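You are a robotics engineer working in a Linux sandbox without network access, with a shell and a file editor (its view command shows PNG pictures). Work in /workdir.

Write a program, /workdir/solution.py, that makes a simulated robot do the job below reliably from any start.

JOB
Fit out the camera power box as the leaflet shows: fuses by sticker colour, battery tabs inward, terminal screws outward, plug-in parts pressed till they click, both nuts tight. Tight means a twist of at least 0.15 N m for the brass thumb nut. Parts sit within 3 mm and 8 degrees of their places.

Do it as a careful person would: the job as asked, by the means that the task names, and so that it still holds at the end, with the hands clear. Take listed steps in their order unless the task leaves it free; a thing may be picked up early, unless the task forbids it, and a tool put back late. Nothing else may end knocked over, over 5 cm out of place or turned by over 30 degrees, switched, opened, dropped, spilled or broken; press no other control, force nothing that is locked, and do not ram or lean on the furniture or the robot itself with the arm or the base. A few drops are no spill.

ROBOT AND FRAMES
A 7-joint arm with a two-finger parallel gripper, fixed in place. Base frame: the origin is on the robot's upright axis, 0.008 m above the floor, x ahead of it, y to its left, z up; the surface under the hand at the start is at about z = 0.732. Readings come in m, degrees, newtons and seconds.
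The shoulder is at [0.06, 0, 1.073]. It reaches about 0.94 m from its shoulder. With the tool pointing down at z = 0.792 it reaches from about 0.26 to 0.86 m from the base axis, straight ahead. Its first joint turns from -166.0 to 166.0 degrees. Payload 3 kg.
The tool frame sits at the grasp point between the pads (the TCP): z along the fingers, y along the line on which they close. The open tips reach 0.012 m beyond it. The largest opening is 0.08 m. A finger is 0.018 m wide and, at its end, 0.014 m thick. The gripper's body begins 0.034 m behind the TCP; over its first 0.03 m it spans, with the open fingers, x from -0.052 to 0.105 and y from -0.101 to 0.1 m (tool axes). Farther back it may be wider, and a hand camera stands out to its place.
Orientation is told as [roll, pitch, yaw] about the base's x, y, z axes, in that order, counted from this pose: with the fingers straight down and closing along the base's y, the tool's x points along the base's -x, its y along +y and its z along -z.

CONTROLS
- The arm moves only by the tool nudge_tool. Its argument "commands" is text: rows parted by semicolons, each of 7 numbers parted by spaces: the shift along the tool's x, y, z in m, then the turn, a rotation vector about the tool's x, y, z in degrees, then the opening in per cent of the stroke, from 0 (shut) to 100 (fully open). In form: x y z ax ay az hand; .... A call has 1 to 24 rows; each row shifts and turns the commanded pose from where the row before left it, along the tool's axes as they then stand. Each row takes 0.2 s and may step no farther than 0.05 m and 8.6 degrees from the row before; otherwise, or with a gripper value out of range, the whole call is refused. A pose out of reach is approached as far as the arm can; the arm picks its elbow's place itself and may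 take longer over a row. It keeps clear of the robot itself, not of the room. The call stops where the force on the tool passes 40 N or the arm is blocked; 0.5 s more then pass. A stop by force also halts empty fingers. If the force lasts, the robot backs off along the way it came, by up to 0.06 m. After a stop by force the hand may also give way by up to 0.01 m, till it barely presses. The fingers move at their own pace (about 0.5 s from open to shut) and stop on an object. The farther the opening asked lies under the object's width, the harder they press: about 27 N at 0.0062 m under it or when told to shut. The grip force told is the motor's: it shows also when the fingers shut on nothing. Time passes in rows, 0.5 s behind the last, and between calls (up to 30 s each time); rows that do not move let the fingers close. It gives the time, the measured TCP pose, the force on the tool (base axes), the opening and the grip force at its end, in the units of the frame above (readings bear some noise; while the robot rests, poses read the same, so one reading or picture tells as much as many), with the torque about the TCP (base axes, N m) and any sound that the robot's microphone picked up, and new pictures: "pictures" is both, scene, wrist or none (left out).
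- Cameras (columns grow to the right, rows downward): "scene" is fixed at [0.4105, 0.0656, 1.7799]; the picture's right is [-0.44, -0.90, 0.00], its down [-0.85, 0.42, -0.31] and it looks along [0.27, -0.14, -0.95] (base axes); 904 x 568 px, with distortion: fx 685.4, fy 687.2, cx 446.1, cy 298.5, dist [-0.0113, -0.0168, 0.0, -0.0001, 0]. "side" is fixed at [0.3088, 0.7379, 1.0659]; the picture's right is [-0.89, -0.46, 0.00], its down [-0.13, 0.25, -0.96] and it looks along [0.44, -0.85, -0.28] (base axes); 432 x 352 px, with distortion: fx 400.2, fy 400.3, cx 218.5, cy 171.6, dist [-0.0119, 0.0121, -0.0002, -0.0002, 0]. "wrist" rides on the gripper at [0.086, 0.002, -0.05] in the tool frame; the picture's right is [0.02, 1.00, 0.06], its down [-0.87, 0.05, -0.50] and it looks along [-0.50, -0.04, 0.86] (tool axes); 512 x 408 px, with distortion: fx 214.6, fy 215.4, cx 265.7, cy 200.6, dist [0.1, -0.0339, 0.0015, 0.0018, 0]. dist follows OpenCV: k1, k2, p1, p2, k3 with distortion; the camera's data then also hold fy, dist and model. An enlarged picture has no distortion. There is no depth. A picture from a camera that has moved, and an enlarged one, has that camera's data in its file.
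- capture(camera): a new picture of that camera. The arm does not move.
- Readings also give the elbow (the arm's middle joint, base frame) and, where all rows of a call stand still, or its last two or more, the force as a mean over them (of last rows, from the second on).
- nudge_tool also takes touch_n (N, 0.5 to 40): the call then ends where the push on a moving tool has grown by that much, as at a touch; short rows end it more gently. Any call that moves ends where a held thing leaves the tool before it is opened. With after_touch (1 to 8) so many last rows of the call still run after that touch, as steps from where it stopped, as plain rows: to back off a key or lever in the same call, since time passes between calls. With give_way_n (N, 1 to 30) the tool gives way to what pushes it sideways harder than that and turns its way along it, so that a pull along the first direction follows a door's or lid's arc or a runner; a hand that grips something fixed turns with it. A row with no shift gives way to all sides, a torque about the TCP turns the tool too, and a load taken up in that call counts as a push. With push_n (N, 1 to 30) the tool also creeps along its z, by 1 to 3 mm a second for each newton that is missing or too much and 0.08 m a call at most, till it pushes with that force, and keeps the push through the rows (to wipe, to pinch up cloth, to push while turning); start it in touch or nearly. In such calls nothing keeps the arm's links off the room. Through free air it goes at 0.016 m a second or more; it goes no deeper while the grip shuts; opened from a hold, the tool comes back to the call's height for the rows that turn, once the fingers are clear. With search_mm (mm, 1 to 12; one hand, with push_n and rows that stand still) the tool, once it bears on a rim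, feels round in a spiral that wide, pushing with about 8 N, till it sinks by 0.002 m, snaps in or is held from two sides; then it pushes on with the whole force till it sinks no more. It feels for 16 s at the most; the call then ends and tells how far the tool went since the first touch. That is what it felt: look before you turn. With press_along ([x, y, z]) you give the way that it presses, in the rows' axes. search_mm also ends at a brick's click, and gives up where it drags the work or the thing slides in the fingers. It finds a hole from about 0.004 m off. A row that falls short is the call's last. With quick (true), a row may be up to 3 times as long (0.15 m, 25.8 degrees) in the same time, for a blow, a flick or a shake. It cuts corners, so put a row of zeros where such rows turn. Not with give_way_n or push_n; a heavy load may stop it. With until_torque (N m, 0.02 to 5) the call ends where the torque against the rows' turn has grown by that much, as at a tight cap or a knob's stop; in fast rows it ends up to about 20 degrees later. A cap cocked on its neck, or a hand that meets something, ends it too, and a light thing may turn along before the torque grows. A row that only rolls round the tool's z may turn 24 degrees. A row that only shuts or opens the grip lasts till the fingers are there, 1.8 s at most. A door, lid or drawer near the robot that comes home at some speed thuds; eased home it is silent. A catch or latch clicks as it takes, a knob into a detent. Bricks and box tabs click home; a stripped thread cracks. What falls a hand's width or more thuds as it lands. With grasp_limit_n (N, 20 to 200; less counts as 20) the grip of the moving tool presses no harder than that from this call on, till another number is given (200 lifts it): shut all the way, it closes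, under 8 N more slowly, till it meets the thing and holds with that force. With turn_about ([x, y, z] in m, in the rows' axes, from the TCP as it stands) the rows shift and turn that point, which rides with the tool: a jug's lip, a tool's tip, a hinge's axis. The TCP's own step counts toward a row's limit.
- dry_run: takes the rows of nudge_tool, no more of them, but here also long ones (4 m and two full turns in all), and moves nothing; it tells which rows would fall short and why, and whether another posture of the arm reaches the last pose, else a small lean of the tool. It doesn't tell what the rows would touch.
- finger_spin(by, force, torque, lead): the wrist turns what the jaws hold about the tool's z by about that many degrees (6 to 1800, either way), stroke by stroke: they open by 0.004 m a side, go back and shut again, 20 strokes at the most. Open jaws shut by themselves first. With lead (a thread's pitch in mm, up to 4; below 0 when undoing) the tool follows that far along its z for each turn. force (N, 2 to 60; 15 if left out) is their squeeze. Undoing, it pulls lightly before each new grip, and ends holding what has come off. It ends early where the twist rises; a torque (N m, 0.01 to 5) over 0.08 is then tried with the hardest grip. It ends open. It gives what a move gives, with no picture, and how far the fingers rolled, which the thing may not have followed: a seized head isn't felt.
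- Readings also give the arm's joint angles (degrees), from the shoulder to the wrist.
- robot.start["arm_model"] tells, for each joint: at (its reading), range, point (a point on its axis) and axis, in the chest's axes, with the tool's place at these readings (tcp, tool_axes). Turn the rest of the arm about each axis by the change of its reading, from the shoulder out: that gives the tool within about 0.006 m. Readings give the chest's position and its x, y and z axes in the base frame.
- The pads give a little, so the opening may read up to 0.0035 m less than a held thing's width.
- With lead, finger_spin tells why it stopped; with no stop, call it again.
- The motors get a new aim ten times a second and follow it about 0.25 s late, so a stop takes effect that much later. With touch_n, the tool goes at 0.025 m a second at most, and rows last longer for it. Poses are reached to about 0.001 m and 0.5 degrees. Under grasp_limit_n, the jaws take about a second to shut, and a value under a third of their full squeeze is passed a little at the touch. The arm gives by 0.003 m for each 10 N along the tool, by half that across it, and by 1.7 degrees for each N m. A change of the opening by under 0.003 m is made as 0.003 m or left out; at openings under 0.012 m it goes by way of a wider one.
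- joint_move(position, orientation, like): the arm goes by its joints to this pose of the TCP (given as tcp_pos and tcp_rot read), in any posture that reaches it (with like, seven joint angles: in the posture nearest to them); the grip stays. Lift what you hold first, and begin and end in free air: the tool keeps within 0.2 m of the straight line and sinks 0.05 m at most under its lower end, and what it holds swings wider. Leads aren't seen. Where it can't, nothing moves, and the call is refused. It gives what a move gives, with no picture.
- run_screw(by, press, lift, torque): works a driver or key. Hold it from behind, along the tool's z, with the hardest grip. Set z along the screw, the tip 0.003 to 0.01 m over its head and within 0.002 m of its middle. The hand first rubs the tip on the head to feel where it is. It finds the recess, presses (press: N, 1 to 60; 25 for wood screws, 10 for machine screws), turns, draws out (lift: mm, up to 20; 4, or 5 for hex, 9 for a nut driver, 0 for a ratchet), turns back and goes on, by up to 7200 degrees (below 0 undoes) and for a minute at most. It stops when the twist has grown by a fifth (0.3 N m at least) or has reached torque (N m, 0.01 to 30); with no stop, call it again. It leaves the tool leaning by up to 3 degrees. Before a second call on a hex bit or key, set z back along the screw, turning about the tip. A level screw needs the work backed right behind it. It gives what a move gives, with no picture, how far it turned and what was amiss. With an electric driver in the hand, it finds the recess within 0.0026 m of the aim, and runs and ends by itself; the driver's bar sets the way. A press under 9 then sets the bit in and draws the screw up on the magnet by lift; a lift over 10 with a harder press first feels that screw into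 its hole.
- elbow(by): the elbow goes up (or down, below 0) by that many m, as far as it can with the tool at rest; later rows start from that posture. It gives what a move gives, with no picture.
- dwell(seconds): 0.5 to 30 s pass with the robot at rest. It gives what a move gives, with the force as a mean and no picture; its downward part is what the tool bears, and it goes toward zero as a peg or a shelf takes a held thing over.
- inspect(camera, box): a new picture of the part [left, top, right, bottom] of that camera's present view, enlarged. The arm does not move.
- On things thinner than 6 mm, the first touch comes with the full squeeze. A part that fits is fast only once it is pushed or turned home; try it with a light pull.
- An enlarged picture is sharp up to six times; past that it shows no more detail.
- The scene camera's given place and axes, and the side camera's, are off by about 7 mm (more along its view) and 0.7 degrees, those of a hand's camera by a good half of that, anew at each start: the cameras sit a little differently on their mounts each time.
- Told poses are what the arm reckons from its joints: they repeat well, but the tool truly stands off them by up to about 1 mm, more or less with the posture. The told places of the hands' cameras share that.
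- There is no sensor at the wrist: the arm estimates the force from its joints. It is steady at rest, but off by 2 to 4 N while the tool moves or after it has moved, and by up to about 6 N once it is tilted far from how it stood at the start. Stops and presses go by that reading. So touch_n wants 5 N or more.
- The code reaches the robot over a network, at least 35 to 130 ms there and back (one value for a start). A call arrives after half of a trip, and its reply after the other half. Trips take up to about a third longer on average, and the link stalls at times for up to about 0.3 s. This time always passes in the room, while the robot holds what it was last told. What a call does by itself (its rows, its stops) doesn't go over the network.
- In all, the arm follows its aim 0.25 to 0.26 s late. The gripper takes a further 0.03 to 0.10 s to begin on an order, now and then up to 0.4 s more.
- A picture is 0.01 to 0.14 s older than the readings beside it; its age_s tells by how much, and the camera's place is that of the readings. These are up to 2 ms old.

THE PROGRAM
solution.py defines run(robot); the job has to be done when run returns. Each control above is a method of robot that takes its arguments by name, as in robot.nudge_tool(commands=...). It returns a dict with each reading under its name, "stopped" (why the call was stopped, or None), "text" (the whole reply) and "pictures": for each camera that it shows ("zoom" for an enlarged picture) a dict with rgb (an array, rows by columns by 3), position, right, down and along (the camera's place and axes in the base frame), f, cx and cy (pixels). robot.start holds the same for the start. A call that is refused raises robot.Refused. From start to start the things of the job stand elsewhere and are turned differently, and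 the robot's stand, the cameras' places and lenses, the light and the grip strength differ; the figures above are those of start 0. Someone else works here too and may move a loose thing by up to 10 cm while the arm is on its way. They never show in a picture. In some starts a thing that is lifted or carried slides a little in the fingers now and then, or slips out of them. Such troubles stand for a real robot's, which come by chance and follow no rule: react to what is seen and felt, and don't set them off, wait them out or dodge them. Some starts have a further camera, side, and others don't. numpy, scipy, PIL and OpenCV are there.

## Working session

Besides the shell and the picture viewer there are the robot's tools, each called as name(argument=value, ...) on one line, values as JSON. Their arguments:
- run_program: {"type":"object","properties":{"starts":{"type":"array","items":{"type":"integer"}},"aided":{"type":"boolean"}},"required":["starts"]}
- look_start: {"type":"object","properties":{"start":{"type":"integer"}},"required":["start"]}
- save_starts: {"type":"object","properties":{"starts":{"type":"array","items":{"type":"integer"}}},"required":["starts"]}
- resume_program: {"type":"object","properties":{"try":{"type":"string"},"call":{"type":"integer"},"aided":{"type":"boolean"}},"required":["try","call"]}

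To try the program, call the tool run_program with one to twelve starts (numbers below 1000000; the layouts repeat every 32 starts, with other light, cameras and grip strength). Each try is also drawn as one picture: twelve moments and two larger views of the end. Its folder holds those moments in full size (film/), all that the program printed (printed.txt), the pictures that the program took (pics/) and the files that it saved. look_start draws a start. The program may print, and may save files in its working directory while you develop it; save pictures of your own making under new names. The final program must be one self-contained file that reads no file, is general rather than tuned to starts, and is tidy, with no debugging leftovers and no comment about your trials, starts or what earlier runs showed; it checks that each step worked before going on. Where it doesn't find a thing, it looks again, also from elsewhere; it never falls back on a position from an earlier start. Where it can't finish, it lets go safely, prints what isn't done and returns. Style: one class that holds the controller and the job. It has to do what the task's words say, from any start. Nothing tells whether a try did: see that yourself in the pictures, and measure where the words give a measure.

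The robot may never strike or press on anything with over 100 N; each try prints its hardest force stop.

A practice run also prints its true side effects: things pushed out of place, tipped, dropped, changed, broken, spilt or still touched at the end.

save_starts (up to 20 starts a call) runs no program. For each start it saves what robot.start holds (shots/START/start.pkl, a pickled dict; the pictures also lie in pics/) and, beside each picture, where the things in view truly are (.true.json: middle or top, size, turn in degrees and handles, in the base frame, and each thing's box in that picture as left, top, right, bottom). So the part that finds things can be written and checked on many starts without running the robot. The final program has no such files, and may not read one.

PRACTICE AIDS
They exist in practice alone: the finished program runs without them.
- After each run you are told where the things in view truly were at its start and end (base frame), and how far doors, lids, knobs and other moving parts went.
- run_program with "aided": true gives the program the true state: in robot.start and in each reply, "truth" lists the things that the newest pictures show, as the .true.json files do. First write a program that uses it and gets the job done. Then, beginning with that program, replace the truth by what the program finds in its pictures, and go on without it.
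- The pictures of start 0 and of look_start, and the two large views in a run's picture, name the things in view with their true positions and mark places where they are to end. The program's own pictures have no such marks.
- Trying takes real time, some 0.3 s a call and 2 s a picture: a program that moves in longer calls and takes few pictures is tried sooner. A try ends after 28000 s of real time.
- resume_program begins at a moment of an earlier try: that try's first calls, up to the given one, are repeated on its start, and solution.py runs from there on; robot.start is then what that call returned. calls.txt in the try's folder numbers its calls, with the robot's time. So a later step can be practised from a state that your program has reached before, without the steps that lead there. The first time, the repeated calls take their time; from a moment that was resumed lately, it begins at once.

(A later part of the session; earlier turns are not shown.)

```bash
cd /workdir && cat s/00_head* s/05_kit* s/10_control*
```

```text
"""Fits out the camera power box.

Lengths are in mm, angles in degrees, and poses are 4 x 4 matrices in the base frame.
The box frame has its origin in the middle of the sticker row on top of the board, x to the
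right and y to the back. Sizes are nominal; the kit's true scale is measured at run time.
"""
import itertools
from collections import Counter
from types import SimpleNamespace as Record

import cv2
import numpy as np
from scipy import ndimage
from scipy.optimize import least_squares
from scipy.spatial import cKDTree
from scipy.spatial.transform import Rotation

X, Y, Z = np.eye(3)
DOWN = np.diag([-1.0, 1.0, -1.0])
SHOULDER = np.array([60.0, 0.0, 1073.0])
FULL_STRETCH = 719.0
SHUT = 1.0
CORNERS = np.array(list(itertools.product((-1.0, 1.0), repeat=3)))
PAD = np.array([(x, 0, z) for x in np.linspace(-8.25, 8.25, 16) for z in np.linspace(-6.5, 11.5, 17)])

# The least gap that a plan leaves round each of the hand's blocks.
MARGINS = (0.5, 0.5, 1, 1, 1, 2, 1.2, 4, 1)


# ------------------------------------------------------------------------------ geometry

def norm(v):
    return np.linalg.norm(v, axis=-1)


def unit(v):
    return v / np.maximum(norm(v), 1e-9)[..., None]


def rot(vector):
    return Rotation.from_rotvec(np.array(vector, float), degrees=True).as_matrix()


def spins(count):
    return rot(np.arange(count)[:, None] * Z * 360 / count)


def rotvec(matrix):
    return Rotation.from_matrix(np.array(matrix[..., :3, :3])).as_rotvec(degrees=True)


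def angle(a, b):
    return np.degrees(np.arccos(np.clip(np.sum(unit(a) * unit(b), -1), -1, 1)))


def bearing(v):
    return np.degrees(np.arctan2(v[..., 1], v[..., 0]))


def swing(a, b):
    """The rotation vector of the shortest turn from direction a to direction b."""
    return unit(np.cross(a, b)) * angle(a, b)[..., None]


def pose(place=(0, 0, 0), axes=np.eye(3)):
    place = np.asarray(place, float)
    result = np.zeros(np.broadcast_shapes(place.shape[:-1], axes.shape[:-2]) + (4, 4))
    result[..., :3, :3], result[..., :3, 3], result[..., 3, 3] = axes[..., :3, :3], place, 1
    return result


def inv(frame):
    return np.linalg.inv(frame)


def apply(frame, points):
    return np.asarray(points, float) @ frame[:3, :3].T + frame[:3, 3]


def shifted(frame, by):
    return pose(frame[..., :3, 3] + by, frame)


def upmost(frames):
    """Of a pose's six axis directions, the one that points highest."""
    axes = frames[..., :3, :3].swapaxes(-1, -2)
    axis = np.take_along_axis(axes, np.abs(axes[..., 2]).argmax(-1)[..., None, None], -2)[..., 0, :]
    return axis * np.sign(axis[..., 2:])


def levelled(frames):
    return pose(frames[..., :3, 3], rot(swing(upmost(frames), Z)) @ frames[..., :3, :3])


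def tool_axes(yaw, tilt=0.0, roll=0.0):
    """Fingers down, camera toward -x at yaw 0; a positive tilt raises the camera."""
    return rot(Z * yaw) @ DOWN @ rot(Y * tilt) @ rot(X * roll)


def heading(frame):
    """A tool pose's lean, and its yaw counted within the range of the last joint."""
    lean = swing(-Z, frame[..., :3, 2])
    yaw = bearing(-np.einsum('...ij,...j->...i', rot(-lean), frame[..., :3, 0]))
    lowest = bearing(frame[..., :3, 3] - SHOULDER) - 135
    return lean, (yaw - lowest) % 360 + lowest


def between(start, end, step=45.0, turn=8.0):
    """Tool poses on the straight way from start to end."""
    (lean0, yaw0), (lean1, yaw1) = heading(start), heading(end)
    shift = end[:3, 3] - start[:3, 3]
    turning = np.hypot(yaw1 - yaw0, 1.3 * norm(lean1 - lean0))
    count = int(np.ceil(max(1, norm(shift) / step, turning / turn)))
    while True:
        t = np.linspace(0, 1, count + 1)[:, None]
        axes = rot(lean0 + t * (lean1 - lean0)) @ rot(Z * (yaw0 + t * (yaw1 - yaw0))) @ DOWN
        if norm(rotvec(inv(axes[:-1]) @ axes[1:])).max() < 1.05 * turn:
            return pose(start[:3, 3] + t * shift, axes)[1:]
        count += 1


def reachable(frames, stretch=710.0, passing=False):
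    """Whether the arm takes these tool poses: with its elbow up, unless it is only passing through.

    stretch is how far the wrist may be from the shoulder.
    """
    along = frames[..., :3, 2]
    flange = frames[..., :3, 3] - 207 * along - SHOULDER
    outward = forearm = unit(flange * (1, 1, 0))
    upright = angle(along, -Z) < 7
    for _ in range(4):
        leading = np.where(upright[..., None], outward, forearm)
        offset = unit(leading - along * np.sum(leading * along, -1)[..., None])
        wrist = flange - 88 * offset
        span = norm(wrist)
        bend = np.arccos(np.clip((span ** 2 + 392.8 ** 2 - 326.6 ** 2) / (2 * span * 392.8), -1, 1))
        slope = (np.arcsin(wrist[..., 2] / span) - bend - np.radians(12.1))[..., None]
        forearm = unit(wrist * (1, 1, 0)) * np.cos(slope) + Z * np.sin(slope)
    last_joint = bearing(-np.einsum('...ji,...j->...i', frames[..., :3, :3], offset))
    in_range = np.abs((last_joint + 135) % 360 - 180) < 155
    bent = (angle(forearm, along) > np.where(span > 680, 7, 18)) & (np.sum(offset * outward, -1) > 0.1)
    return (span < stretch) & (passing | (norm(wrist[..., :2]) > 170) & in_range & (upright | bent))


def cheapest_way(cost, final, start):
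    """The cells on the cheapest way through a 3-D grid, given the cost of entering each cell and of ending there."""
    steps = np.array(list(itertools.product((-1, 0, 1), repeat=3)))
    total = final
    for _ in range(max(cost.shape)):
        total = np.minimum(total, ndimage.grey_erosion(total + cost, structure=-norm(steps).reshape(3, 3, 3)))
    way = [start]
    while total[way[-1]] < final[way[-1]]:
        cells = np.clip(way[-1] + steps, 0, np.array(cost.shape) - 1)
        way.append(tuple(cells[np.argmin((total + cost)[tuple(cells.T)] + norm(steps))]))
    return tuple(np.transpose(way))


# A set of blocks is an array (n, 3, 5): three axes, the centre and the half sizes of each.

def block(x, y, width, depth, bottom, top):
    centre, half = (x, y, (top + bottom) / 2), (width / 2, depth / 2, (top - bottom) / 2)
    return np.column_stack([np.eye(3), centre, half])[None]


def frame_blocks(x, y, width, depth, bottom, top, wall):
    """The four walls of a socket or tray with these outer sizes."""
    return join([block(x + s * (width - wall) / 2, y, wall, depth, bottom, top) for s in (-1, 1)]
                + [block(x, y + s * (depth - wall) / 2, width, wall, bottom, top) for s in (-1, 1)])


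def join(sets):
    return np.concatenate([np.zeros((0, 3, 5))] + list(sets))


def scaled(blocks, scale):
    return blocks * (1, 1, 1, scale, scale)


def moved(frames, blocks):
    """The blocks carried by one pose, or by each of several."""
    frames = frames[..., None, :, :]
    result = frames[..., :3, :3] @ blocks
    result[..., 3] += frames[..., :3, 3]
    result[..., 4] = blocks[..., 4]
    return result


def corners(blocks):
    points = np.einsum('nij,cj,nj->nci', blocks[..., :3], CORNERS, blocks[..., 4]) + blocks[:, None, :, 3]
    return points.reshape(-1, 3)


def bounds(blocks):
    reach = np.einsum('nij,nj->in', np.abs(blocks[..., :3]), blocks[..., 4])
    return np.ascontiguousarray(blocks[..., 3].T - reach), np.ascontiguousarray(blocks[..., 3].T + reach)


def clearance(bodies, obstacles, enough=10.0):
    """The gap from each block in bodies to the nearest obstacle, negative where they overlap."""
    flat = bodies.reshape(-1, 3, 5)
    result = np.full(len(flat), enough)
    (low, high), (bottom, top) = bounds(flat), bounds(obstacles)
    bottom, top = bottom.T - enough, top.T + enough
    nearby = ((low.min(1, initial=1e9) < top) & (high.max(1, initial=-1e9) > bottom)).all(1)
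    for other, start, end in zip(obstacles[nearby], bottom[nearby, :, None], top[nearby, :, None]):
        near = np.flatnonzero(((low < end) & (high > start)).all(0))
        centre, half, size = (flat[near, :, 3] - other[:, 3]) @ other[:, :3], flat[near, :, 4], other[:, 4]
        axes = flat[near, :, :3].swapaxes(1, 2) @ other[:, :3]
        gap = (np.abs(centre) - size - np.einsum('nk,nki->ni', half, np.abs(axes))).max(1)
        close = gap < result[near]
        if close.any():
            near, centre, half, axes, gap = near[close], centre[close], half[close], axes[close], gap[close]
            ways = np.concatenate([axes] + [unit(np.cross(axes, e + 1e-5)) for e in np.eye(3)], 1)
            extent = np.einsum('nwk,nk->nw', np.abs(ways @ axes.swapaxes(1, 2)), half) + np.abs(ways) @ size
            gap = np.maximum(gap, (np.abs(np.einsum('nwi,ni->nw', ways, centre)) - extent).max(1))
            result[near] = np.minimum(result[near], gap)
    return result.reshape(bodies.shape[:-2])


def hidden(points, eye, blocks):
    """Whether a block stands between each point and the eye."""
    start = np.einsum('bij,pbi->pbj', blocks[..., :3], points[:, None] - blocks[..., 3])
    way = np.einsum('bij,pi->pbj', blocks[..., :3], eye - points) + 1e-9
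    reach = np.sign(way) * (blocks[..., 4] - 0.05)
    enter, leave = ((-reach - start) / way).max(-1), ((reach - start) / way).min(-1)
    return ((enter < leave) & (leave > 0) & (enter < 1)).any(-1)


def hand_blocks(opening):
    """The gripper in the tool frame: finger tips, finger stems, body, bracket, wrist and camera."""
    tips = [block(0, s * (opening / 2 + 7), 17.5, 14, -7, 12) for s in (-1, 1)]
    stems = [block(0, s * (opening / 2 + 16), 21, 22, -34, -9) for s in (-1, 1)]
    body = [block(0, 0, 44, 196, -50, -34), block(0, 0, 62, 204, -105, -50), block(-40, 0, 24, 32, -88, -45),
            block(0, 0, 110, 110, -260, -105), moved(pose((90.5, 0, -66.5), rot(Y * -34)), block(0, 0, 27, 40, -14, 14))]
    return join(tips + stems + body)


# A set of edges is an array (n, 4, 3): a point, the edge's direction and the normals of its two faces.

def rectangle(x, y, width, depth):
    return np.array([(-1, -1), (1, -1), (1, 1), (-1, 1)]) * (width / 2, depth / 2) + (x, y)


def circle(x, y, radius, count=24):
    turn = np.arange(count) * 2 * np.pi / count
    return np.column_stack([np.cos(turn), np.sin(turn)]) * radius / np.cos(np.pi / count) + (x, y)


def line_edges(start, end, normals, spacing):
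    count = max(1, round(norm(end - start) / spacing))
    return np.array([[start + (end - start) * (i + 0.7) / (count + 0.4), unit(end - start), *normals]
                     for i in range(count)])


def outline_edges(outline, height, spacing, face=Z):
    points = np.column_stack([outline, np.full(len(outline), float(height))])
    return np.concatenate([line_edges(a, b, (face, unit(np.cross(b - a, Z))), spacing)
                           for a, b in zip(points, np.roll(points, -1, 0))])


def flank_edges(radius, bottom, top, count):
    """Lines along a cylinder's side, which show only where they form its outline."""
    return np.concatenate([line_edges(np.array([radius, 0, bottom]), np.array([radius, 0, top]),
                                      rot([Z * 180 / count, Z * -180 / count]) @ X, 3) @ turn for turn in spins(count)])


def block_edges(blocks, spacing):
    edges = []
    for centre, half in zip(blocks[..., 3], blocks[..., 4]):
        for (a, b, c), i, j in itertools.product(((X, Y, Z), (Y, Z, X), (Z, X, Y)), (-1, 1), (-1, 1)):
            if half @ a > 1:
                middle = centre + (i * b + j * c) * half
                edges.append(line_edges(middle - a * half, middle + a * half, (i * b, j * c), spacing))
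    return np.concatenate(edges)


# ------------------------------------------------------------------------------ pictures

def project(view, points):
    local = apply(inv(view.eye), points)
    return local[..., :2] / np.maximum(local[..., 2:], 1) * view.f + view.centre


def rays(view, pixels):
    flat = (np.asarray(pixels, float) - view.centre) / view.f
    return unit(np.concatenate([flat, np.ones_like(flat[..., :1])], -1) @ view.eye[:3, :3].T)


def on_level(view, pixels, height):
    way = rays(view, pixels)
    return view.eye[:3, 3] + way * (height - view.eye[2, 3]) / np.minimum(way[..., 2:], -0.05)


def in_picture(view, pixels, margin=3):
    return ((pixels > margin) & (pixels < np.array(view.rgb.shape[1::-1]) - 1 - margin)).all(-1)


def sample(image, pixels):
    pixels = np.clip(np.rint(pixels), 0, np.array(image.shape[1::-1]) - 1).astype(int)
    return image[pixels[..., 1], pixels[..., 0]]


def silhouette(view, blocks, margin=0.0):
    mask = np.zeros(view.rgb.shape[:2], np.uint8)
    for outline in project(view, corners(blocks + (0, 0, 0, 0, margin))).clip(-9000, 9000).reshape(-1, 8, 2):
        cv2.fillConvexPoly(mask, cv2.convexHull(np.rint(outline).astype(np.int32)), 1)
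    return mask > 0


def blobs(view, mask, height):
    """The patches of a mask, measured as if they lay at this height."""
    found = []
    for contour in cv2.findContours(mask.astype(np.uint8), cv2.RETR_LIST, cv2.CHAIN_APPROX_SIMPLE)[0]:
        if cv2.contourArea(contour, oriented=True) <= -12:
            hull = on_level(view, cv2.convexHull(contour)[:, 0], height)[:, :2].astype(np.float32)
            moments = cv2.moments(hull)
            centre = np.array([moments['m10'] / moments['m00'], moments['m01'] / moments['m00'], height])
            found.append(Record(centre=centre, area=moments['m00'], hull=hull, sides=sorted(cv2.minAreaRect(hull)[1]),
                                whole=in_picture(view, contour[:, 0], 1).all()))
    return found


def edge_keys(pixels, normals, weight):
    """Search keys that bring edges together which are near each other and run alike."""
    twice = 2 * np.arctan2(normals[:, 1], normals[:, 0])
    return np.column_stack([pixels, weight * np.cos(twice), weight * np.sin(twice)])


def find_edges(view):
    """Index the picture's edge points, leaving out grain, soft shadows and small dots."""
    def direction(tensor, blur):
        xx, xy, yy = cv2.split(cv2.GaussianBlur(tensor, (0, 0), blur))
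        return np.arctan2(2 * xy, xx - yy) / 2, np.hypot(2 * xy, xx - yy) / (xx + yy + 1e-6)

    image = cv2.GaussianBlur(view.rgb.astype(np.float32), (0, 0), 0.9)
    gx, gy = cv2.Scharr(image, -1, 1, 0) / 32, cv2.Scharr(image, -1, 0, 1) / 32
    tensor = np.dstack([np.einsum('ijk,ijk->ij', a, b) for a, b in ((gx, gx), (gx, gy), (gy, gy))])
    strength = np.sqrt(tensor[..., 0] + tensor[..., 2])
    turn, straightness = direction(tensor, 1.2)[0], direction(tensor, 3.0)[1]
    nx, ny = np.cos(turn), np.sin(turn)
    rows, columns = np.indices(turn.shape, np.float32)
    ahead, behind = (cv2.remap(strength, columns + s * nx, rows + s * ny, cv2.INTER_LINEAR) for s in (1, -1))
    shading = cv2.morphologyEx(cv2.blur(strength, (3, 3)), cv2.MORPH_OPEN, np.ones((9, 9), np.uint8))
    keep = (strength > np.maximum(ahead, behind)) & (straightness > 0.55)
    keep &= strength > np.minimum(1.6 * shading, 8) + max(0.6, np.median(strength))
    offset = (ahead - behind)[keep] / (2 * (2 * strength - ahead - behind)[keep] + 1e-6)
    normals = np.column_stack([nx[keep], ny[keep]])
    view.points = np.column_stack([columns[keep], rows[keep]]) + normals * offset[:, None]
< truncated lines 349-478 >
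....array([72, -9, 4]), np.array([72, 9, 4]), (X, Z), 4) @ turn for turn in FLIPS]
    nut_rims = [outline_edges(circle(0, 0, 12), 5 * s, 9, s * Z) for s in (-1, 1)] + [flank_edges(12, -5, 5, 16)]
    nut_details = [outline_edges(circle(0, 0, radius, 12), z, 9, np.sign(z) * Z)
                   for radius, z in ((3.3, 5), (3.3, -10.5), (7, -10.5))] + [flank_edges(7, -10.5, -5, 12)]
    ports = [outline_edges(rectangle(x, 1.4, 4.5, 6.6), 7.45, 2.2) for x in (-3.8, 3.8)]
    screws = [outline_edges(circle(x, 0.6, 2.75, 8), 7.6, 9) @ rot(X * -90) for x in (-3.8, 3.8)]
    kinds = [
        part_kind('supply', 'grey', scale, [block(0, 0, 99.5, 50.4, -14.7, 14.7)], spins(2),
                  marks=[('ink', (x, y, 14.7), Z) for x in (-39, 0, 39) for y in (-13, 0, 13)]),
        part_kind('battery', 'black', scale, [block(0, 0, 96.4, 42.6, -25.8, 25.8)], spins(1),
                  marks=[(colour, (s * x, -15, 25.8), Z) for colour, s in (('by red', -1), ('by blue', 1)) for x in (37, 42)]),
        part_kind('strap', 'grey', scale, [block(0, 0, 144, 19.5, -4, 4)], FLIPS, details=holes + ends),
        part_kind('nut', 'amber', scale, [block(0, 0, 23.4, 23.4, -5, 5), block(0, 0, 11, 11, -10.5, -5)], spins(12),
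                  turns=FLIPS[::2], edges=np.concatenate(nut_rims), details=nut_details),
        part_kind('relay', 'amber', scale, [block(0, 0, 25.6, 25.6, -13.8, 13.8)], spins(4), turns=CUBE_TURNS,
                  marks=[('ink', turn @ (7.6, 0, 13.8), Z) for turn in spins(4)]),
        part_kind('terminal', 'green', scale, [block(0, 0, 15.2, 14.6, -7.35, 7.35), block(0, 0, 13.7, 7.5, -15.3, -7.35)],
                  spins(1), turns=CUBE_TURNS, details=ports + screws,
                  marks=[(colour, (x, s * 7.6, 0.6), s * Y) for colour, s in (('not green', -1), ('green', 1)) for x in (-3.8, 3.8)]),
    ] + [part_kind(f'{name} fuse', colour, scale, fuse, spins(2))
         for name, colour in (('orange', 'amber'), ('red', 'red'), ('purple', 'purple'))]
    return {kind.name: kind for kind in kinds}


def inner_points(kind, frames):
    return (CORNERS * kind.half * (0.6, 0.4, 0.4)) @ frames[:, :3, :3].swapaxes(1, 2) + frames[:, None, :3, 3]


def socket_blocks(*names):
    return [frame_blocks(x, y, width, depth, MAT, top, 3.2 if 'fuse' in name else 1.5)
            for name in names for x, y, width, depth, top in SOCKETS[name]]


def mat_blocks():
    """The table, and the mat with its holders and rails."""
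    blocks = [block(0, 0, 3000, 2000, TABLE - 60, TABLE), block(*MAT_AREA, TABLE - 20, MAT)]
    blocks += [block(*outline, MAT, top) for *outline, top in RAILS]
    return join(blocks + socket_blocks('fuse holder', 'terminal holder'))


def box_blocks():
    """The box with its board, studs and sockets."""
    blocks = [block(*BOX_AREA, TABLE, FLOOR), frame_blocks(*BOX_AREA, TABLE, RIM, 3.4), block(*BOARD, TABLE, 0)]
    blocks += [join([block(x, y, 10, 10, FLOOR, 40.4), block(x, y, 6, 6, 40.4, STUD_TOP)]) for x, y in STUDS]
    return join(blocks + socket_blocks('supply', 'battery', 'relay', 'fuse', 'terminal'))


def board_edges():
    """The outlines by which the box is placed: stickers, terminal sockets, battery tray and board."""
    outlines = [(x, 0, *STICKER, 0) for x in COLUMNS] + SOCKETS['terminal'] + SOCKETS['battery'] + [(*BOARD, -0.4)]
    return np.concatenate([outline_edges(rectangle(*shape), z, 4 if shape[2] < 30 else 9) for *shape, z in outlines])


def keep_out_blocks():
    """Room for the leaflet, the bin, the wall and a shelf on it."""
    return join([moved(pose((30, 210, TABLE), rot(X * 60)), block(0, 160, 560, 320, -10, 0)),
                 block(668, 205, 400, 410, TABLE, 90), block(0, 450, 3000, 100, TABLE, 800),
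                 block(0, 250, 3000, 500, 550, 800)])



class PowerBoxFitter:
    """The arm's controller and the job. A step that goes wrong raises RuntimeError and is tried anew."""

    def __init__(self, robot):
        self.robot = robot
        self.sounds = ''
        self.read(robot.start)
        self.home, self.aim, self.opening = self.tool.copy(), self.tool.copy(), 80.0
        self.home_joints = list(self.joints)
        self.mount = inv(self.tool) @ self.camera_pose(robot.start['pictures']['wrist'])
        self.lens = robot.start['pictures']['wrist']
        self.mount_error = np.eye(4)
        self.box = self.mat = self.mat_home = None
        self.scale = 0.97
        self.cast = np.zeros(3, np.float32)
        self.fixtures = self.keep_out = join([])
        self.kinds, self.stickers, self.groups, self.steps, self.parts = {}, [], [], [], []
        self.held, self.unsure, self.cramped = None, True, False
        self.mishaps = []

    # -------------------------------------------------------------------------- controller

    def read(self, reply):
        axes = Rotation.from_euler('xyz', reply['tcp_rot'], degrees=True).as_matrix() @ DOWN
        self.tool = pose(np.array(reply['tcp_pos']) * 1000, axes)
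        self.gap, self.force = reply['finger_gap'] * 1000, np.array(reply['force'])
        self.joints = reply['joint angles']
        self.sounds += ' '.join(line for line in reply.get('text', '').splitlines() if 'heard' in line)
        return reply

    def follow(self, path, **options):
        """Take the tool through these poses; returns why it stopped early, or None."""
        stopped = None
        for first in range(0, len(path), 24):
            poses = np.array([self.aim, *path[first:first + 24]])
            steps = inv(poses[:-1]) @ poses[1:]
            rows = np.column_stack([steps[:, :3, 3] / 1000, rotvec(steps), np.full(len(steps), self.opening / 0.8)])
            commands = '; '.join(' '.join(f'{value:.6f}' for value in row) for row in rows)
            reply = self.read(self.robot.nudge_tool(commands=commands, **options))
            stopped = reply['stopped']
            if 'out of reach' in reply['text'] and norm((poses[-1] - self.tool)[:3, 3]) > 3:
                self.cramped, stopped = True, stopped or 'stopped at the limits of the joints'
            self.aim = self.tool.copy() if stopped else poses[-1]
            if self.held and (self.gap < 1.5 or 'left the tool' in (stopped or '')):
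                self.lose_hold()
            if stopped:
                break
        return stopped

    def note_lag(self):
        """Count from where the arm really is, so that the next move makes up for its lag."""
        lag = inv(self.aim) @ self.tool
        self.aim = self.aim @ pose(0.7 * lag[:3, 3], rot(0.4 * rotvec(lag)))

    def run_path(self, path):
        stopped = self.follow(path)
        if stopped:
            self.mishaps.append(path[-1])
            raise RuntimeError(f'a move was {stopped}')
        self.note_lag()

    def move(self, target, step=45.0):
        self.run_path(between(self.aim, target, step))

    def creep(self, target, step=3.0, touch=7.0):
        """Move slowly till the target or a touch; returns the distance that is left."""
        self.follow(between(self.aim, target, step), touch_n=touch)
        return norm(target[:3, 3] - self.tool[:3, 3])

    def line_up(self, target, tolerance=0.3):
        """Come down through free air to a pose and stand right on it."""
        self.travel(target)
        if self.creep(target, 4.5) > 3:
            self.mishaps.append(target)
            raise RuntimeError('the hand met something on its way down')
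        for _ in range(3):
            self.note_lag()
            if norm((self.tool - target)[:2, 3]) < tolerance and norm(rotvec(inv(target) @ self.tool)) < 1.5 * tolerance:
                return
            self.follow([target])

    def set_fingers(self, opening, gently=False):
        self.opening = float(np.clip(opening, 0, 80))
        self.follow([self.aim], grasp_limit_n=20 if gently else 200)

    def loose_parts(self, but=()):
        return [part for part in without(self.parts, but) if not part.fitted]

    def obstacles(self, but=()):
        return join([self.fixtures] + [part.blocks for part in without(self.parts, but)])

    def headroom(self, tools):
        """How far the hand and its load are from all that is known, and from wherever a loose part could lie."""
        bodies = hand_blocks(max(self.gap, self.opening))
        if self.held:
            slid = shifted(self.held.frame, 6 * Z)
            bodies = join([bodies, *moved(np.array([self.held.frame, slid]), self.held.kind.blocks)])
        level = 780.0
        if self.box is not None:
            waiting = [np.ptp(step.kind.hull[:, 2]) for step in self.steps if not step.done]
            level = self.in_box(0, 0, MAT)[2] + max(waiting, default=0)
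        obstacles = join([self.obstacles(), self.keep_out, block(0, 0, 4000, 4000, 0, level)])
        return clearance(moved(tools, bodies), obstacles, 12.0).min(-1)

    def above(self, tool):
        tools = shifted(tool, np.arange(0, 200, 3)[:, None] * Z)
        return tools[self.headroom(tools).argmax()]

    def route(self, start, end):
        """The corners of the lowest clear way between two clear poses, through as few awkward postures as can be."""
        outward = unit(((start + end)[:3, 3] / 2 - SHOULDER) * (1, 1, 0))
        middle = pose(SHOULDER + 560 * outward, tool_axes((heading(start)[1] + heading(end)[1]) / 2))
        routes = [[end]]
        low, high = sorted((start[2, 3], end[2, 3]))
        for height in (*(high + np.array([0, 15, 35, 60, 100, 150])), (low + high) / 2, low):
            first, via, last = (shifted(tool, Z * (height - tool[2, 3])) for tool in (start, middle, end))
            routes += [[first, last, end], [first, via, last, end], [via, end]]
        least = np.clip(self.headroom(np.array([start, end])).min() - 2, 2, 8)
        best, fewest = None, np.inf
        for route in routes:
            tools = np.concatenate([between(a, b, 8, 4) for a, b in zip([start] + route, route)])
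            awkward = np.sum(~reachable(tools, FULL_STRETCH))
            within_reach = reachable(tools, FULL_STRETCH, passing=True)[len(tools) // 10:].all()
            if awkward < fewest and within_reach and self.headroom(tools).min() > least:
                best, fewest = route, awkward
                if not awkward:
                    break
        if best is None:
            raise RuntimeError('no clear way was found')
        return best

    def rise(self):
        clear = self.above(self.aim)
        if clear[2, 3] > self.aim[2, 3] + 1:
            self.move(clear, 12)

    def travel(self, target):
        """Rise clear of things and go to the target, or to the first clear pose above it."""
        start = self.above(self.aim)
        path = list(between(self.aim, start, 12))
        for corner in self.route(start, self.above(target)):
            if not np.allclose(corner, path[-1]):
                path += [*between(path[-1], corner, 30 if corner[2, 3] < path[-1][2, 3] - 1 else 45), corner]
        self.run_path(path)

    def unfold(self):
        """Get the arm out of a cramped posture: lift the hand well up, and go home by the joints."""
        inward = shifted(self.aim, (self.home - self.aim)[:3, 3] * (0.3, 0.3, 1))
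        for target in (self.above(self.aim), inward):
            for _ in range(6):
                if not self.follow(between(self.aim, pose(target[:3, 3], self.aim), 15)):
                    break
        turns = Rotation.from_matrix(self.home[:3, :3] @ DOWN).as_euler('xyz', degrees=True)
        self.read(self.robot.joint_move(position=(self.home[:3, 3] / 1000).tolist(), orientation=turns.tolist(),
                                        like=self.home_joints))
        self.aim, self.cramped = self.tool.copy(), False

    # -------------------------------------------------------------------------- camera

    @staticmethod
    def camera_pose(picture):
        axes = np.column_stack([picture['right'], picture['down'], picture['along']])
        return pose(np.array(picture['position']) * 1000, Rotation.from_matrix(axes).as_matrix())

    def photograph(self, point, width):
        """An enlarged wrist picture that shows about this width around the point."""
        lens = self.lens
        local = apply(inv(self.tool @ self.mount @ self.mount_error), point)
        matrix = np.array([[lens['f'], 0, lens['cx']], [0, lens.get('fy', lens['f']), lens['cy']], [0, 0, 1]])
        distortion = np.array(lens.get('dist', np.zeros(5)), float)
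        middle = cv2.projectPoints(local[None], np.zeros(3), np.zeros(3), matrix, distortion)[0].ravel()
        size = np.array(lens['rgb'].shape[1::-1], float)
        half = size / 2 * np.clip(width * lens['f'] / local[2] / size[0], 1 / 6, 0.95)
        middle = np.clip(middle, half, size - half)
        window = [float(value) for value in (*(middle - half), *(middle + half))]
        picture = self.robot.inspect(camera='wrist', box=window)['pictures']['zoom']
        told = self.camera_pose(picture)
        return Record(rgb=np.asarray(picture['rgb']), f=picture['f'], centre=np.array([picture['cx'], picture['cy']]),
                      told=told, eye=told @ self.mount_error, fingers=moved(self.tool, hand_blocks(self.gap)[:4]))

    def viewpoint(self, point, distance, axes, sideways=0.0, forward=22.0):
        """The tool pose from which the camera sees the point clear of the fingers."""
        local = self.mount[:3, 3] + distance * rot(Y * -forward) @ rot(X * sideways) @ Z
        return pose(point - axes @ local, axes)

    def look_at(self, point, distance, width, sides=(-18, 18), attempt=0):
        """Pictures of the point from these sides; later attempts stand elsewhere."""
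        ahead = bearing(point - SHOULDER) + (0, 70, -70, 170)[attempt % 4]
        choices = np.array([[self.viewpoint(point, distance + farther, tool_axes(ahead + yaw, tilt), side, forward)
                             for side in sides]
                            for tilt, forward, farther in ((5, 22, 0), (15, 22, 20), (0, 25, 5), (0, 35, 20), (0, 35, 60),
                                                           (-10, 35, 35), (-20, 35, 60), (-30, 35, 110))
                            for yaw in (0, 35, -35, 70, -70, -170)])
        choices = choices[reachable(choices).all(1)]
        choices = choices[(self.headroom(choices) > 11).all(1)]
        if not len(choices):
            return []
        around, spots = self.obstacles(), point + CORNERS * (5, 5, 3) + 4 * Z
        blocked = [sum(hidden(spots, (tool @ self.mount)[:3, 3], around).sum() for tool in tools) + 0.3 * rank
                   for rank, tools in enumerate(choices)]
        views = []
        for tool in sorted(choices[np.argmin(blocked)], key=lambda tool: norm((tool - self.aim)[:3, 3])):
            self.travel(tool)
            if abs(self.joints[2]) > 25 and not views:
                self.read(self.robot.elbow(by=0.3))
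                self.aim = self.tool.copy()
                self.move(tool)
            views.append(self.photograph(point, width))
        return views
```

```bash
cd /workdir && cat s/80_job.py s/99_tail.py
```

```text
    # -------------------------------------------------------------------------- the job

    def list_steps(self):
        """The leaflet's steps in order, each with its part's seat and how far above that the way in begins."""
        def step(kind, x, y, bottom, rim, clicks=False, yaw=0):
            seat = self.box @ pose(np.array([x, y, bottom]) * self.scale - Z * kind.hull[:, 2].min(), rot(Z * yaw))
            return Record(kind=kind, seat=seat, entry=(rim - bottom) * self.scale, clicks=clicks, clicked=False,
                          tight=False, done=False)

        def plugs(kinds, bottom, clicks=True, yaw=0):
            return [step(kind, x, y, bottom, rim, clicks, yaw) for kind, (x, y, _, _, rim) in zip(kinds, SOCKETS[kinds[0].shape])]

        kinds = self.kinds
        return [plugs([kinds['supply']], FLOOR), plugs([kinds['battery']], FLOOR, False),
                [step(kinds['strap'], *np.mean(STUDS, 0), 41.3, STUD_TOP)],
                [step(kinds['nut'], x, y, 49.4, STUD_TOP) for x, y in STUDS], plugs([kinds['relay']], 0),
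                plugs(self.stickers, 3.1, yaw=90), plugs([kinds['terminal']] * 6, 0.9)]

    @staticmethod
    def in_seat(part, step, up=2.2, lean=6.5):
        errors = inv(step.seat) @ part.frame @ part.kind.alike
        turned = angle(errors[0, :3, 2], Z) if part.kind.shape == 'nut' else norm(rotvec(errors)).min()
        return part.kind is step.kind and norm(errors[0, :2, 3]) < 2.4 and -2.2 < errors[0, 2, 3] < up and turned < lean

    def check_seat(self, step, part):
        """Judge a part at its seat, after sending it home if it stands short of that; returns it as last seen."""
        if self.in_seat(part, step, step.entry, 12):
            if step.clicks and not step.clicked:
                self.press_home(step, part)
                part = self.look_again(part)
            elif step.kind.shape == 'nut' and not self.in_seat(part, step):
                self.tighten(step, part)
        if not self.in_seat(part, step):
            part = self.look_again(part, (1, 2))
        step.done = part.fitted = self.in_seat(part, step) and step.clicked == step.clicks
        return part

    def install(self, step, move):
        """Bring the held part into its seat and check it there."""
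        if step.clicks:
            entered = self.plug_in(step, move.place)
        elif step.kind.shape == 'nut':
            entered = self.start_nut(step, move.place)
        else:
            entered = self.feel_in(move.place, step.entry, 9)
        if not entered:
            raise RuntimeError(f'the {step.kind.name} did not go in')
        part = self.let_go(move.release) if self.held else self.note(step.kind, step.seat)
        return self.check_seat(step, self.look_again(part))

    def carry_out(self, part, move, step=None):
        """Make a planned move; returns the part as it is seen afterwards."""
        if move.goal == 'drag':
            return self.drag(part, move)
        self.pick(part, move)
        if move.goal == 'seat':
            return self.install(step, move)
        if move.goal == 'table':
            self.travel(move.place @ inv(self.held.frame))
            self.creep(shifted(move.place @ inv(self.held.frame), -0.7 * Z))
        elif not self.feel_in(move.place, 6, 6):
            raise RuntimeError('the fuse did not go into the holder')
        placed = self.let_go(move.release)
        placed.set_out = part.set_out + 1 if step else 0
        return self.look_again(placed)

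    def helps(self, part, move):
        return move is not None and (move.goal != 'table' or not part.set_out or
                                     self.turns_needed(part.kind, move.place) < self.turns_needed(part.kind, part.frame))

    def make_way(self, part, step, depth=2):
        """Park one of the loose parts that hinder this one; returns whether that was possible."""
        others = self.loose_parts([part])
        move = self.plan(part, step, others)
        if move is None or step and not self.helps(part, move):
            return False
        tools = np.array([move.tool, move.place @ inv(move.hold)])
        bodies = join([*moved(tools, hand_blocks(move.opening)), moved(move.place, part.kind.blocks)])
        for other in others:
            if clearance(bodies, other.blocks).min() < 3:
                other = self.look_again(other)
                aside = self.plan(other)
                if aside:
                    self.carry_out(other, aside)
                if aside or depth and self.make_way(other, None, depth - 1):
                    return True
        return False

    def mat_offsets(self):
        """The mat's two sides, and how far each has been drawn to the front."""
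        sides = np.array([(-200, 0, 0), (290, 0, 0)])
        return apply(self.mat, sides), -apply(inv(self.mat_home) @ self.mat, sides)[:, 1]

    def draw_nearer(self, points):
        """Draw the mat nearer if one of these points on it is too far for the upright hand; returns whether it did."""
        far = [point for point in points if not reachable(pose(point, tool_axes(bearing(point - SHOULDER))), 707)]
        if not far or self.mat_offsets()[1].max() > 120:
            return False
        self.slide_mat(far[0], -40)
        return True

    def push_mat_back(self):
        sides, offsets = self.mat_offsets()
        self.slide_mat(sides[offsets.argmax()], min(40, offsets.max() - 10))

    def advance(self, steps):
        """Take the part that is nearest to being fitted, and move it on for as long as that helps."""
        self.track_box()
        if self.draw_nearer(step.seat[:3, 3] for step in steps):
            return
        for step, part in itertools.product(steps, self.loose_parts()):
            if not step.done and self.in_seat(part, step, step.entry, 12) and self.check_seat(step, part).fitted:
                return
        waiting = {step.kind.name: step for step in reversed(steps) if not step.done}
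        parts = sorted((part for part in self.loose_parts() if part.kind.name in waiting),
                       key=lambda part: (self.turns_needed(part.kind, part.frame), -part.set_out))
        if not parts:
            raise RuntimeError(f'no {" or ".join(waiting)} was found')
        part = next((part for part in parts if self.helps(part, self.plan(part, waiting[part.kind.name]))), None)
        if part:
            part, step = self.look_again(part), waiting[part.kind.name]
            for _ in range(4):
                move = None if step.done else self.plan(part, step)
                if not self.helps(part, move):
                    break
                part = self.carry_out(part, move, step)
        elif not (self.draw_nearer(part.frame[:3, 3] for part in parts if self.on_mat(part))
                  or any(self.make_way(part, waiting[part.kind.name]) for part in parts)):
            for part in parts:
                part.set_out = 0
            self.mishaps = []
            raise RuntimeError(f'no way was found to take the {" or the ".join(waiting)}')

    def put_aside(self):
        """Lay what the hand still holds on the table."""
        part = Record(kind=self.held.kind, frame=self.tool @ self.held.frame)
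        spot = self.free_spots(part, False)[0]
        lean = heading(self.tool)[0]
        axes = rot(-lean) @ self.tool[:3, :3]
        bodies = moved(pose(axes=axes), join([hand_blocks(self.gap), moved(self.held.frame, part.kind.blocks)]))
        target = pose(spot - Z * corners(bodies)[:, 2].min(), axes)
        self.travel(target)
        self.creep(shifted(target, -Z))
        self.let_go(self.gap + 16)

    def clear_hand(self):
        """Get the hand empty and clear of things."""
        if self.cramped:
            self.unfold()
        if self.held:
            self.put_aside()
        if self.opening < self.gap - 1:
            self.set_fingers(self.gap + 4)
        self.rise()
        self.opening = 80.0

    def persist(self, action, finished, tries):
        """Repeat an action till it is finished, taking stock anew after each failure; returns whether it was."""
        for _ in range(tries):
            if finished():
                break
            try:
                if self.unsure:
                    place = self.tool[:3, 3]
                    self.clear_hand()
                    if self.steps:
                        self.track_box()
                        self.search(place)
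                        self.unsure = False
                action()
            except (RuntimeError, self.robot.Refused) as trouble:
                print(f'Trying again: {trouble}')
                self.unsure = True
        return finished()

    def tighten_nuts(self, steps):
        """Tighten the nuts in turn, since each one tips the strap under the other."""
        for step in (steps[1], steps[0], steps[1]):
            self.tighten(step, next(part for part in self.parts if self.in_seat(part, step)))

    def fit_out(self):
        """Take the leaflet's steps in order, up to one that cannot be done."""
        for steps in self.groups:
            if not self.persist(lambda: self.advance(steps), lambda: all(step.done for step in steps), 8 + 5 * len(steps)):
                return
            if steps[0].kind.shape == 'nut':
                if not self.persist(lambda: self.tighten_nuts(steps), lambda: all(step.tight for step in steps), 3):
                    return

    def withdraw(self):
        for action in (self.clear_hand, self.clear_hand, lambda: self.travel(self.home)):
            try:
                action()
            except (RuntimeError, self.robot.Refused) as trouble:
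                print(f'While withdrawing: {trouble}')

    def run(self):
        if self.persist(self.measure_box, lambda: bool(self.stickers), 3):
            self.groups = self.list_steps()
            self.steps = sum(self.groups, [])
            self.fit_out()
            mat_back = self.persist(self.push_mat_back, lambda: self.mat_offsets()[1].max() < 22, 8)
            left = [step.kind.name for step in self.steps if not step.done]
            left += ['tightening a nut' for step in self.steps if step.kind.shape == 'nut' and not step.tight]
            left += [] if mat_back else ['sliding the mat back']
        else:
            left = ['the whole job, as the box could not be made out']
        self.unsure = False
        self.withdraw()
        print(f'Not done: {", ".join(left)}.' if left else 'The power box is fitted out.')

def run(robot):
    PowerBoxFitter(robot).run()
```

```bash
cd /workdir && cat s/60_handle.py
```

```text
    # -------------------------------------------------------------------------- handling

    def lose_hold(self):
        name, self.held = self.held.kind.name, None
        raise RuntimeError(f'the {name} slipped out of the fingers')

    def pick(self, part, move):
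        closing = move.tool[:3, 1]
        upward = unit(Z - closing * closing[2])
        depth = corners(part.blocks)[:, 2].max() - corners(moved(move.tool, hand_blocks(move.opening)[:2]))[:, 2].min()
        self.rise()
        self.opening = move.opening
        self.line_up(shifted(move.tool, upward * (depth + 3)), 0.08 * (move.opening - move.width))
        if all(self.creep(move.tool) > 1.5 for _ in range(2)):
            self.mishaps.append(move.tool)
            raise RuntimeError(f'the fingers did not get round the {part.kind.name}')
        short = (inv(self.tool) @ move.tool)[:3, 3] * (1, 0, 1)
        self.set_fingers(0, gently=move.askew)
        width = np.ptp(part.kind.hull @ move.hold[1, :3])
        if self.gap < 2 or not move.askew and abs(self.gap + 1 - width) > 2.5:
            self.mishaps.append(move.tool)
            raise RuntimeError(f'the fingers did not take the {part.kind.name}')
        self.forget(part)
        self.held = Record(kind=part.kind, frame=shifted(move.hold, short))
        self.move(shifted(self.aim, 6 * Z), 3)
        if move.askew:
            self.move(shifted(self.aim, 10 * Z), 5)
            self.set_fingers(0)

    def drag(self, part, move):
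        """Slide the part along under the finger tips; returns it as it is seen afterwards."""
        self.rise()
        self.opening = move.opening
        self.line_up(shifted(move.tool, 3 * Z), 0.5)
        path = [self.aim] * 3
        for corner in shifted(move.path, Z * (self.aim - move.tool)[2, 3]):
            path += list(between(path[-1], corner, 4.5, 5.1))
        self.follow(path, push_n=6)
        self.forget(part)
        dragged = self.note(part.kind, self.tool @ move.hold)
        self.move(shifted(self.aim, 8 * Z), 4)
        self.track_box()
        dragged = self.look_again(dragged)
        change = inv(part.frame) @ dragged.frame @ part.kind.alike
        if norm(change[0, :3, 3]) < 2 and norm(rotvec(change)).min() < 10:
            self.mishaps.append(move.tool)
            raise RuntimeError(f'the {part.kind.name} did not follow the fingers')
        return dragged

    def slide_mat(self, point, distance):
        """Slide the mat's side near a point to the back, or to the front, with the shut fingers against a holder or rail."""
        way, tools = np.sign(distance) * self.mat[:3, 1], []
        for x, y, _, depth, _ in SOCKETS['fuse holder'] + SOCKETS['terminal holder'] + RAILS:
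            middle = apply(self.mat, np.array([x, y, MAT]) * self.scale) + 13.8 * Z
            tools += [pose(middle - way * (depth / 2 + finger + 3), self.mat[:3, :3] @ tool_axes(yaw))
                      for yaw, finger in ((0, 14.5), (90, 8.75), (180, 14.5), (270, 8.75))]
        tools = np.array(tools)[reachable(np.array(tools))]
        merit = self.room_for(tools, np.zeros(len(tools)), self.obstacles())[0] - 0.002 * norm(tools[:, :3, 3] - point)
        if merit.max(initial=-np.inf) == -np.inf:
            raise RuntimeError('there is no room to take hold of the mat')
        tool = tools[merit.argmax()]
        self.rise()
        self.opening = SHUT
        self.line_up(shifted(tool, 12 * Z), 0.5)
        if self.creep(tool) > 2:
            self.mishaps.append(tool)
            raise RuntimeError('the fingers did not get down to the mat')
        self.follow(between(self.aim, shifted(tool, way * (abs(distance) + 8)), 3))
        self.follow(between(self.aim, shifted(self.tool, -4 * way), 4))
        self.note_slide(pose(0.65 * way * ((self.tool - tool)[:3, 3] @ way)), True)
        self.track_box(True)
        for part in self.loose_parts():
            if not self.on_mat(part) and clearance(part.blocks, self.fixtures[1:]).min() < 3:
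                self.forget(part)
        self.unsure = True

    def let_go(self, opening):
        """Open the fingers where they are and draw them up; returns the part as it should now lie."""
        part, self.held = self.note(self.held.kind, self.tool @ self.held.frame), None
        self.set_fingers(max(opening, self.gap + 3.2))
        self.rise()
        return part

    def feel_in(self, place, entry, touch):
        """Lower the part into an opening, trying round about till it goes in; returns whether it did."""
        target = place @ inv(self.held.frame)
        for x, y in TRIALS:
            trial = shifted(target, levelled(place)[:3, :3] @ (x, y, 0))
            if (x, y) == (0, 0):
                self.line_up(shifted(trial, Z * (entry + 3)))
            else:
                self.run_path([shifted(self.aim, 2 * Z), shifted(trial, Z * (entry + 2))])
            self.creep(shifted(trial, -0.8 * Z), 1.5, touch)
            if self.tool[2, 3] - target[2, 3] < np.clip(entry - 4, 1.8, 8):
                return True
        return False

    def press(self, force, travel):
        """Push straight down, giving way to the sides, till a click; returns whether there was one."""
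        self.sounds, rest, lowest = '', self.force, self.tool[2, 3] - travel
        self.creep(shifted(self.aim, -travel * Z), 2, 6)
        for _ in range(20):
            push = self.force - rest
            if 'snap' in self.sounds or push[2] > force or self.tool[2, 3] < lowest:
                break
            sideways = 0.08 * (push - push.clip(-1.5, 1.5)) * (1, 1, 0)
            if self.follow(between(self.aim, shifted(self.aim, sideways - Z * np.clip((force - push[2]) / 5, 1, 2.5)), 1.3)):
                break
        self.follow(between(self.aim, shifted(self.tool, -0.5 * Z), 4))
        return 'snap' in self.sounds

    def plug_in(self, step, place):
        """Feel for the socket and push the part in; returns whether it went in."""
        target = place @ inv(self.held.frame)
        for reach in (3, 5):
            self.line_up(shifted(target, Z * (step.entry + 7)))
            self.sounds = ''
            self.creep(target, 2, 6)
            if 'snap' not in self.sounds:
                self.follow([self.aim] * 4, push_n=28, search_mm=reach, press_along=(-self.aim[2, :3]).tolist())
            step.clicked, offset = 'snap' in self.sounds, (self.tool - target)[:3, 3]
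            if step.clicked or offset[2] < step.entry - 2 and norm(offset[:2]) < 2:
                return True
        return False

    def stand_over(self, part, point, opening):
        """Bring the empty fingers straight down to a point over the part, turned so that the hand has room."""
        tools = np.array([pose(point, tool_axes(bearing(point - SHOULDER) + yaw)) for yaw in (45, 0, 90, -45)])
        room = clearance(moved(shifted(tools, -10 * Z), hand_blocks(opening)[2:]), self.obstacles([part])).min(1)
        self.rise()
        self.opening = opening
        self.line_up(tools[np.argmax(room + 100 * reachable(tools))], 0.4)

    def press_home(self, step, part):
        """Press on a part that stands in its socket with the shut fingers."""
        self.stand_over(part, apply(step.seat, Z * (step.kind.half[2] + step.entry + 15)), SHUT)
        step.clicked = self.press(33, step.entry + 5)

    def spin(self, turn, squeeze=60, torque=NUT_TORQUE):
        """Turn the nut between the fingers, then unwind the wrist; returns whether the nut has become tight."""
        reply = self.read(self.robot.finger_spin(by=turn, force=squeeze, torque=torque, lead=1.0))
        self.aim, self.opening = self.tool.copy(), self.gap
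        self.follow([self.aim @ pose(axes=rot(-Z * back)) for back in np.arange(8, self.joints[6] - 50, 8)])
        return 'torque asked' in reply['text']

    def start_nut(self, step, place):
        """Set the nut on its stud and run it down, but not so far that it tips the strap."""
        if not self.feel_in(shifted(place, 6 * Z), step.entry - 6, 6):
            return False
        self.held = None
        for _ in range(2):
            self.spin(900, 15)
        return True

    def tighten(self, step, part):
        """Turn the nut till it resists with the torque, and give it a last firm twist."""
        self.stand_over(part, part.frame[:3, 3] + 6 * Z, 32.0)
        step.tight = any(self.spin(700) for _ in range(4))
        self.spin(70, torque=1.5 * NUT_TORQUE)
```

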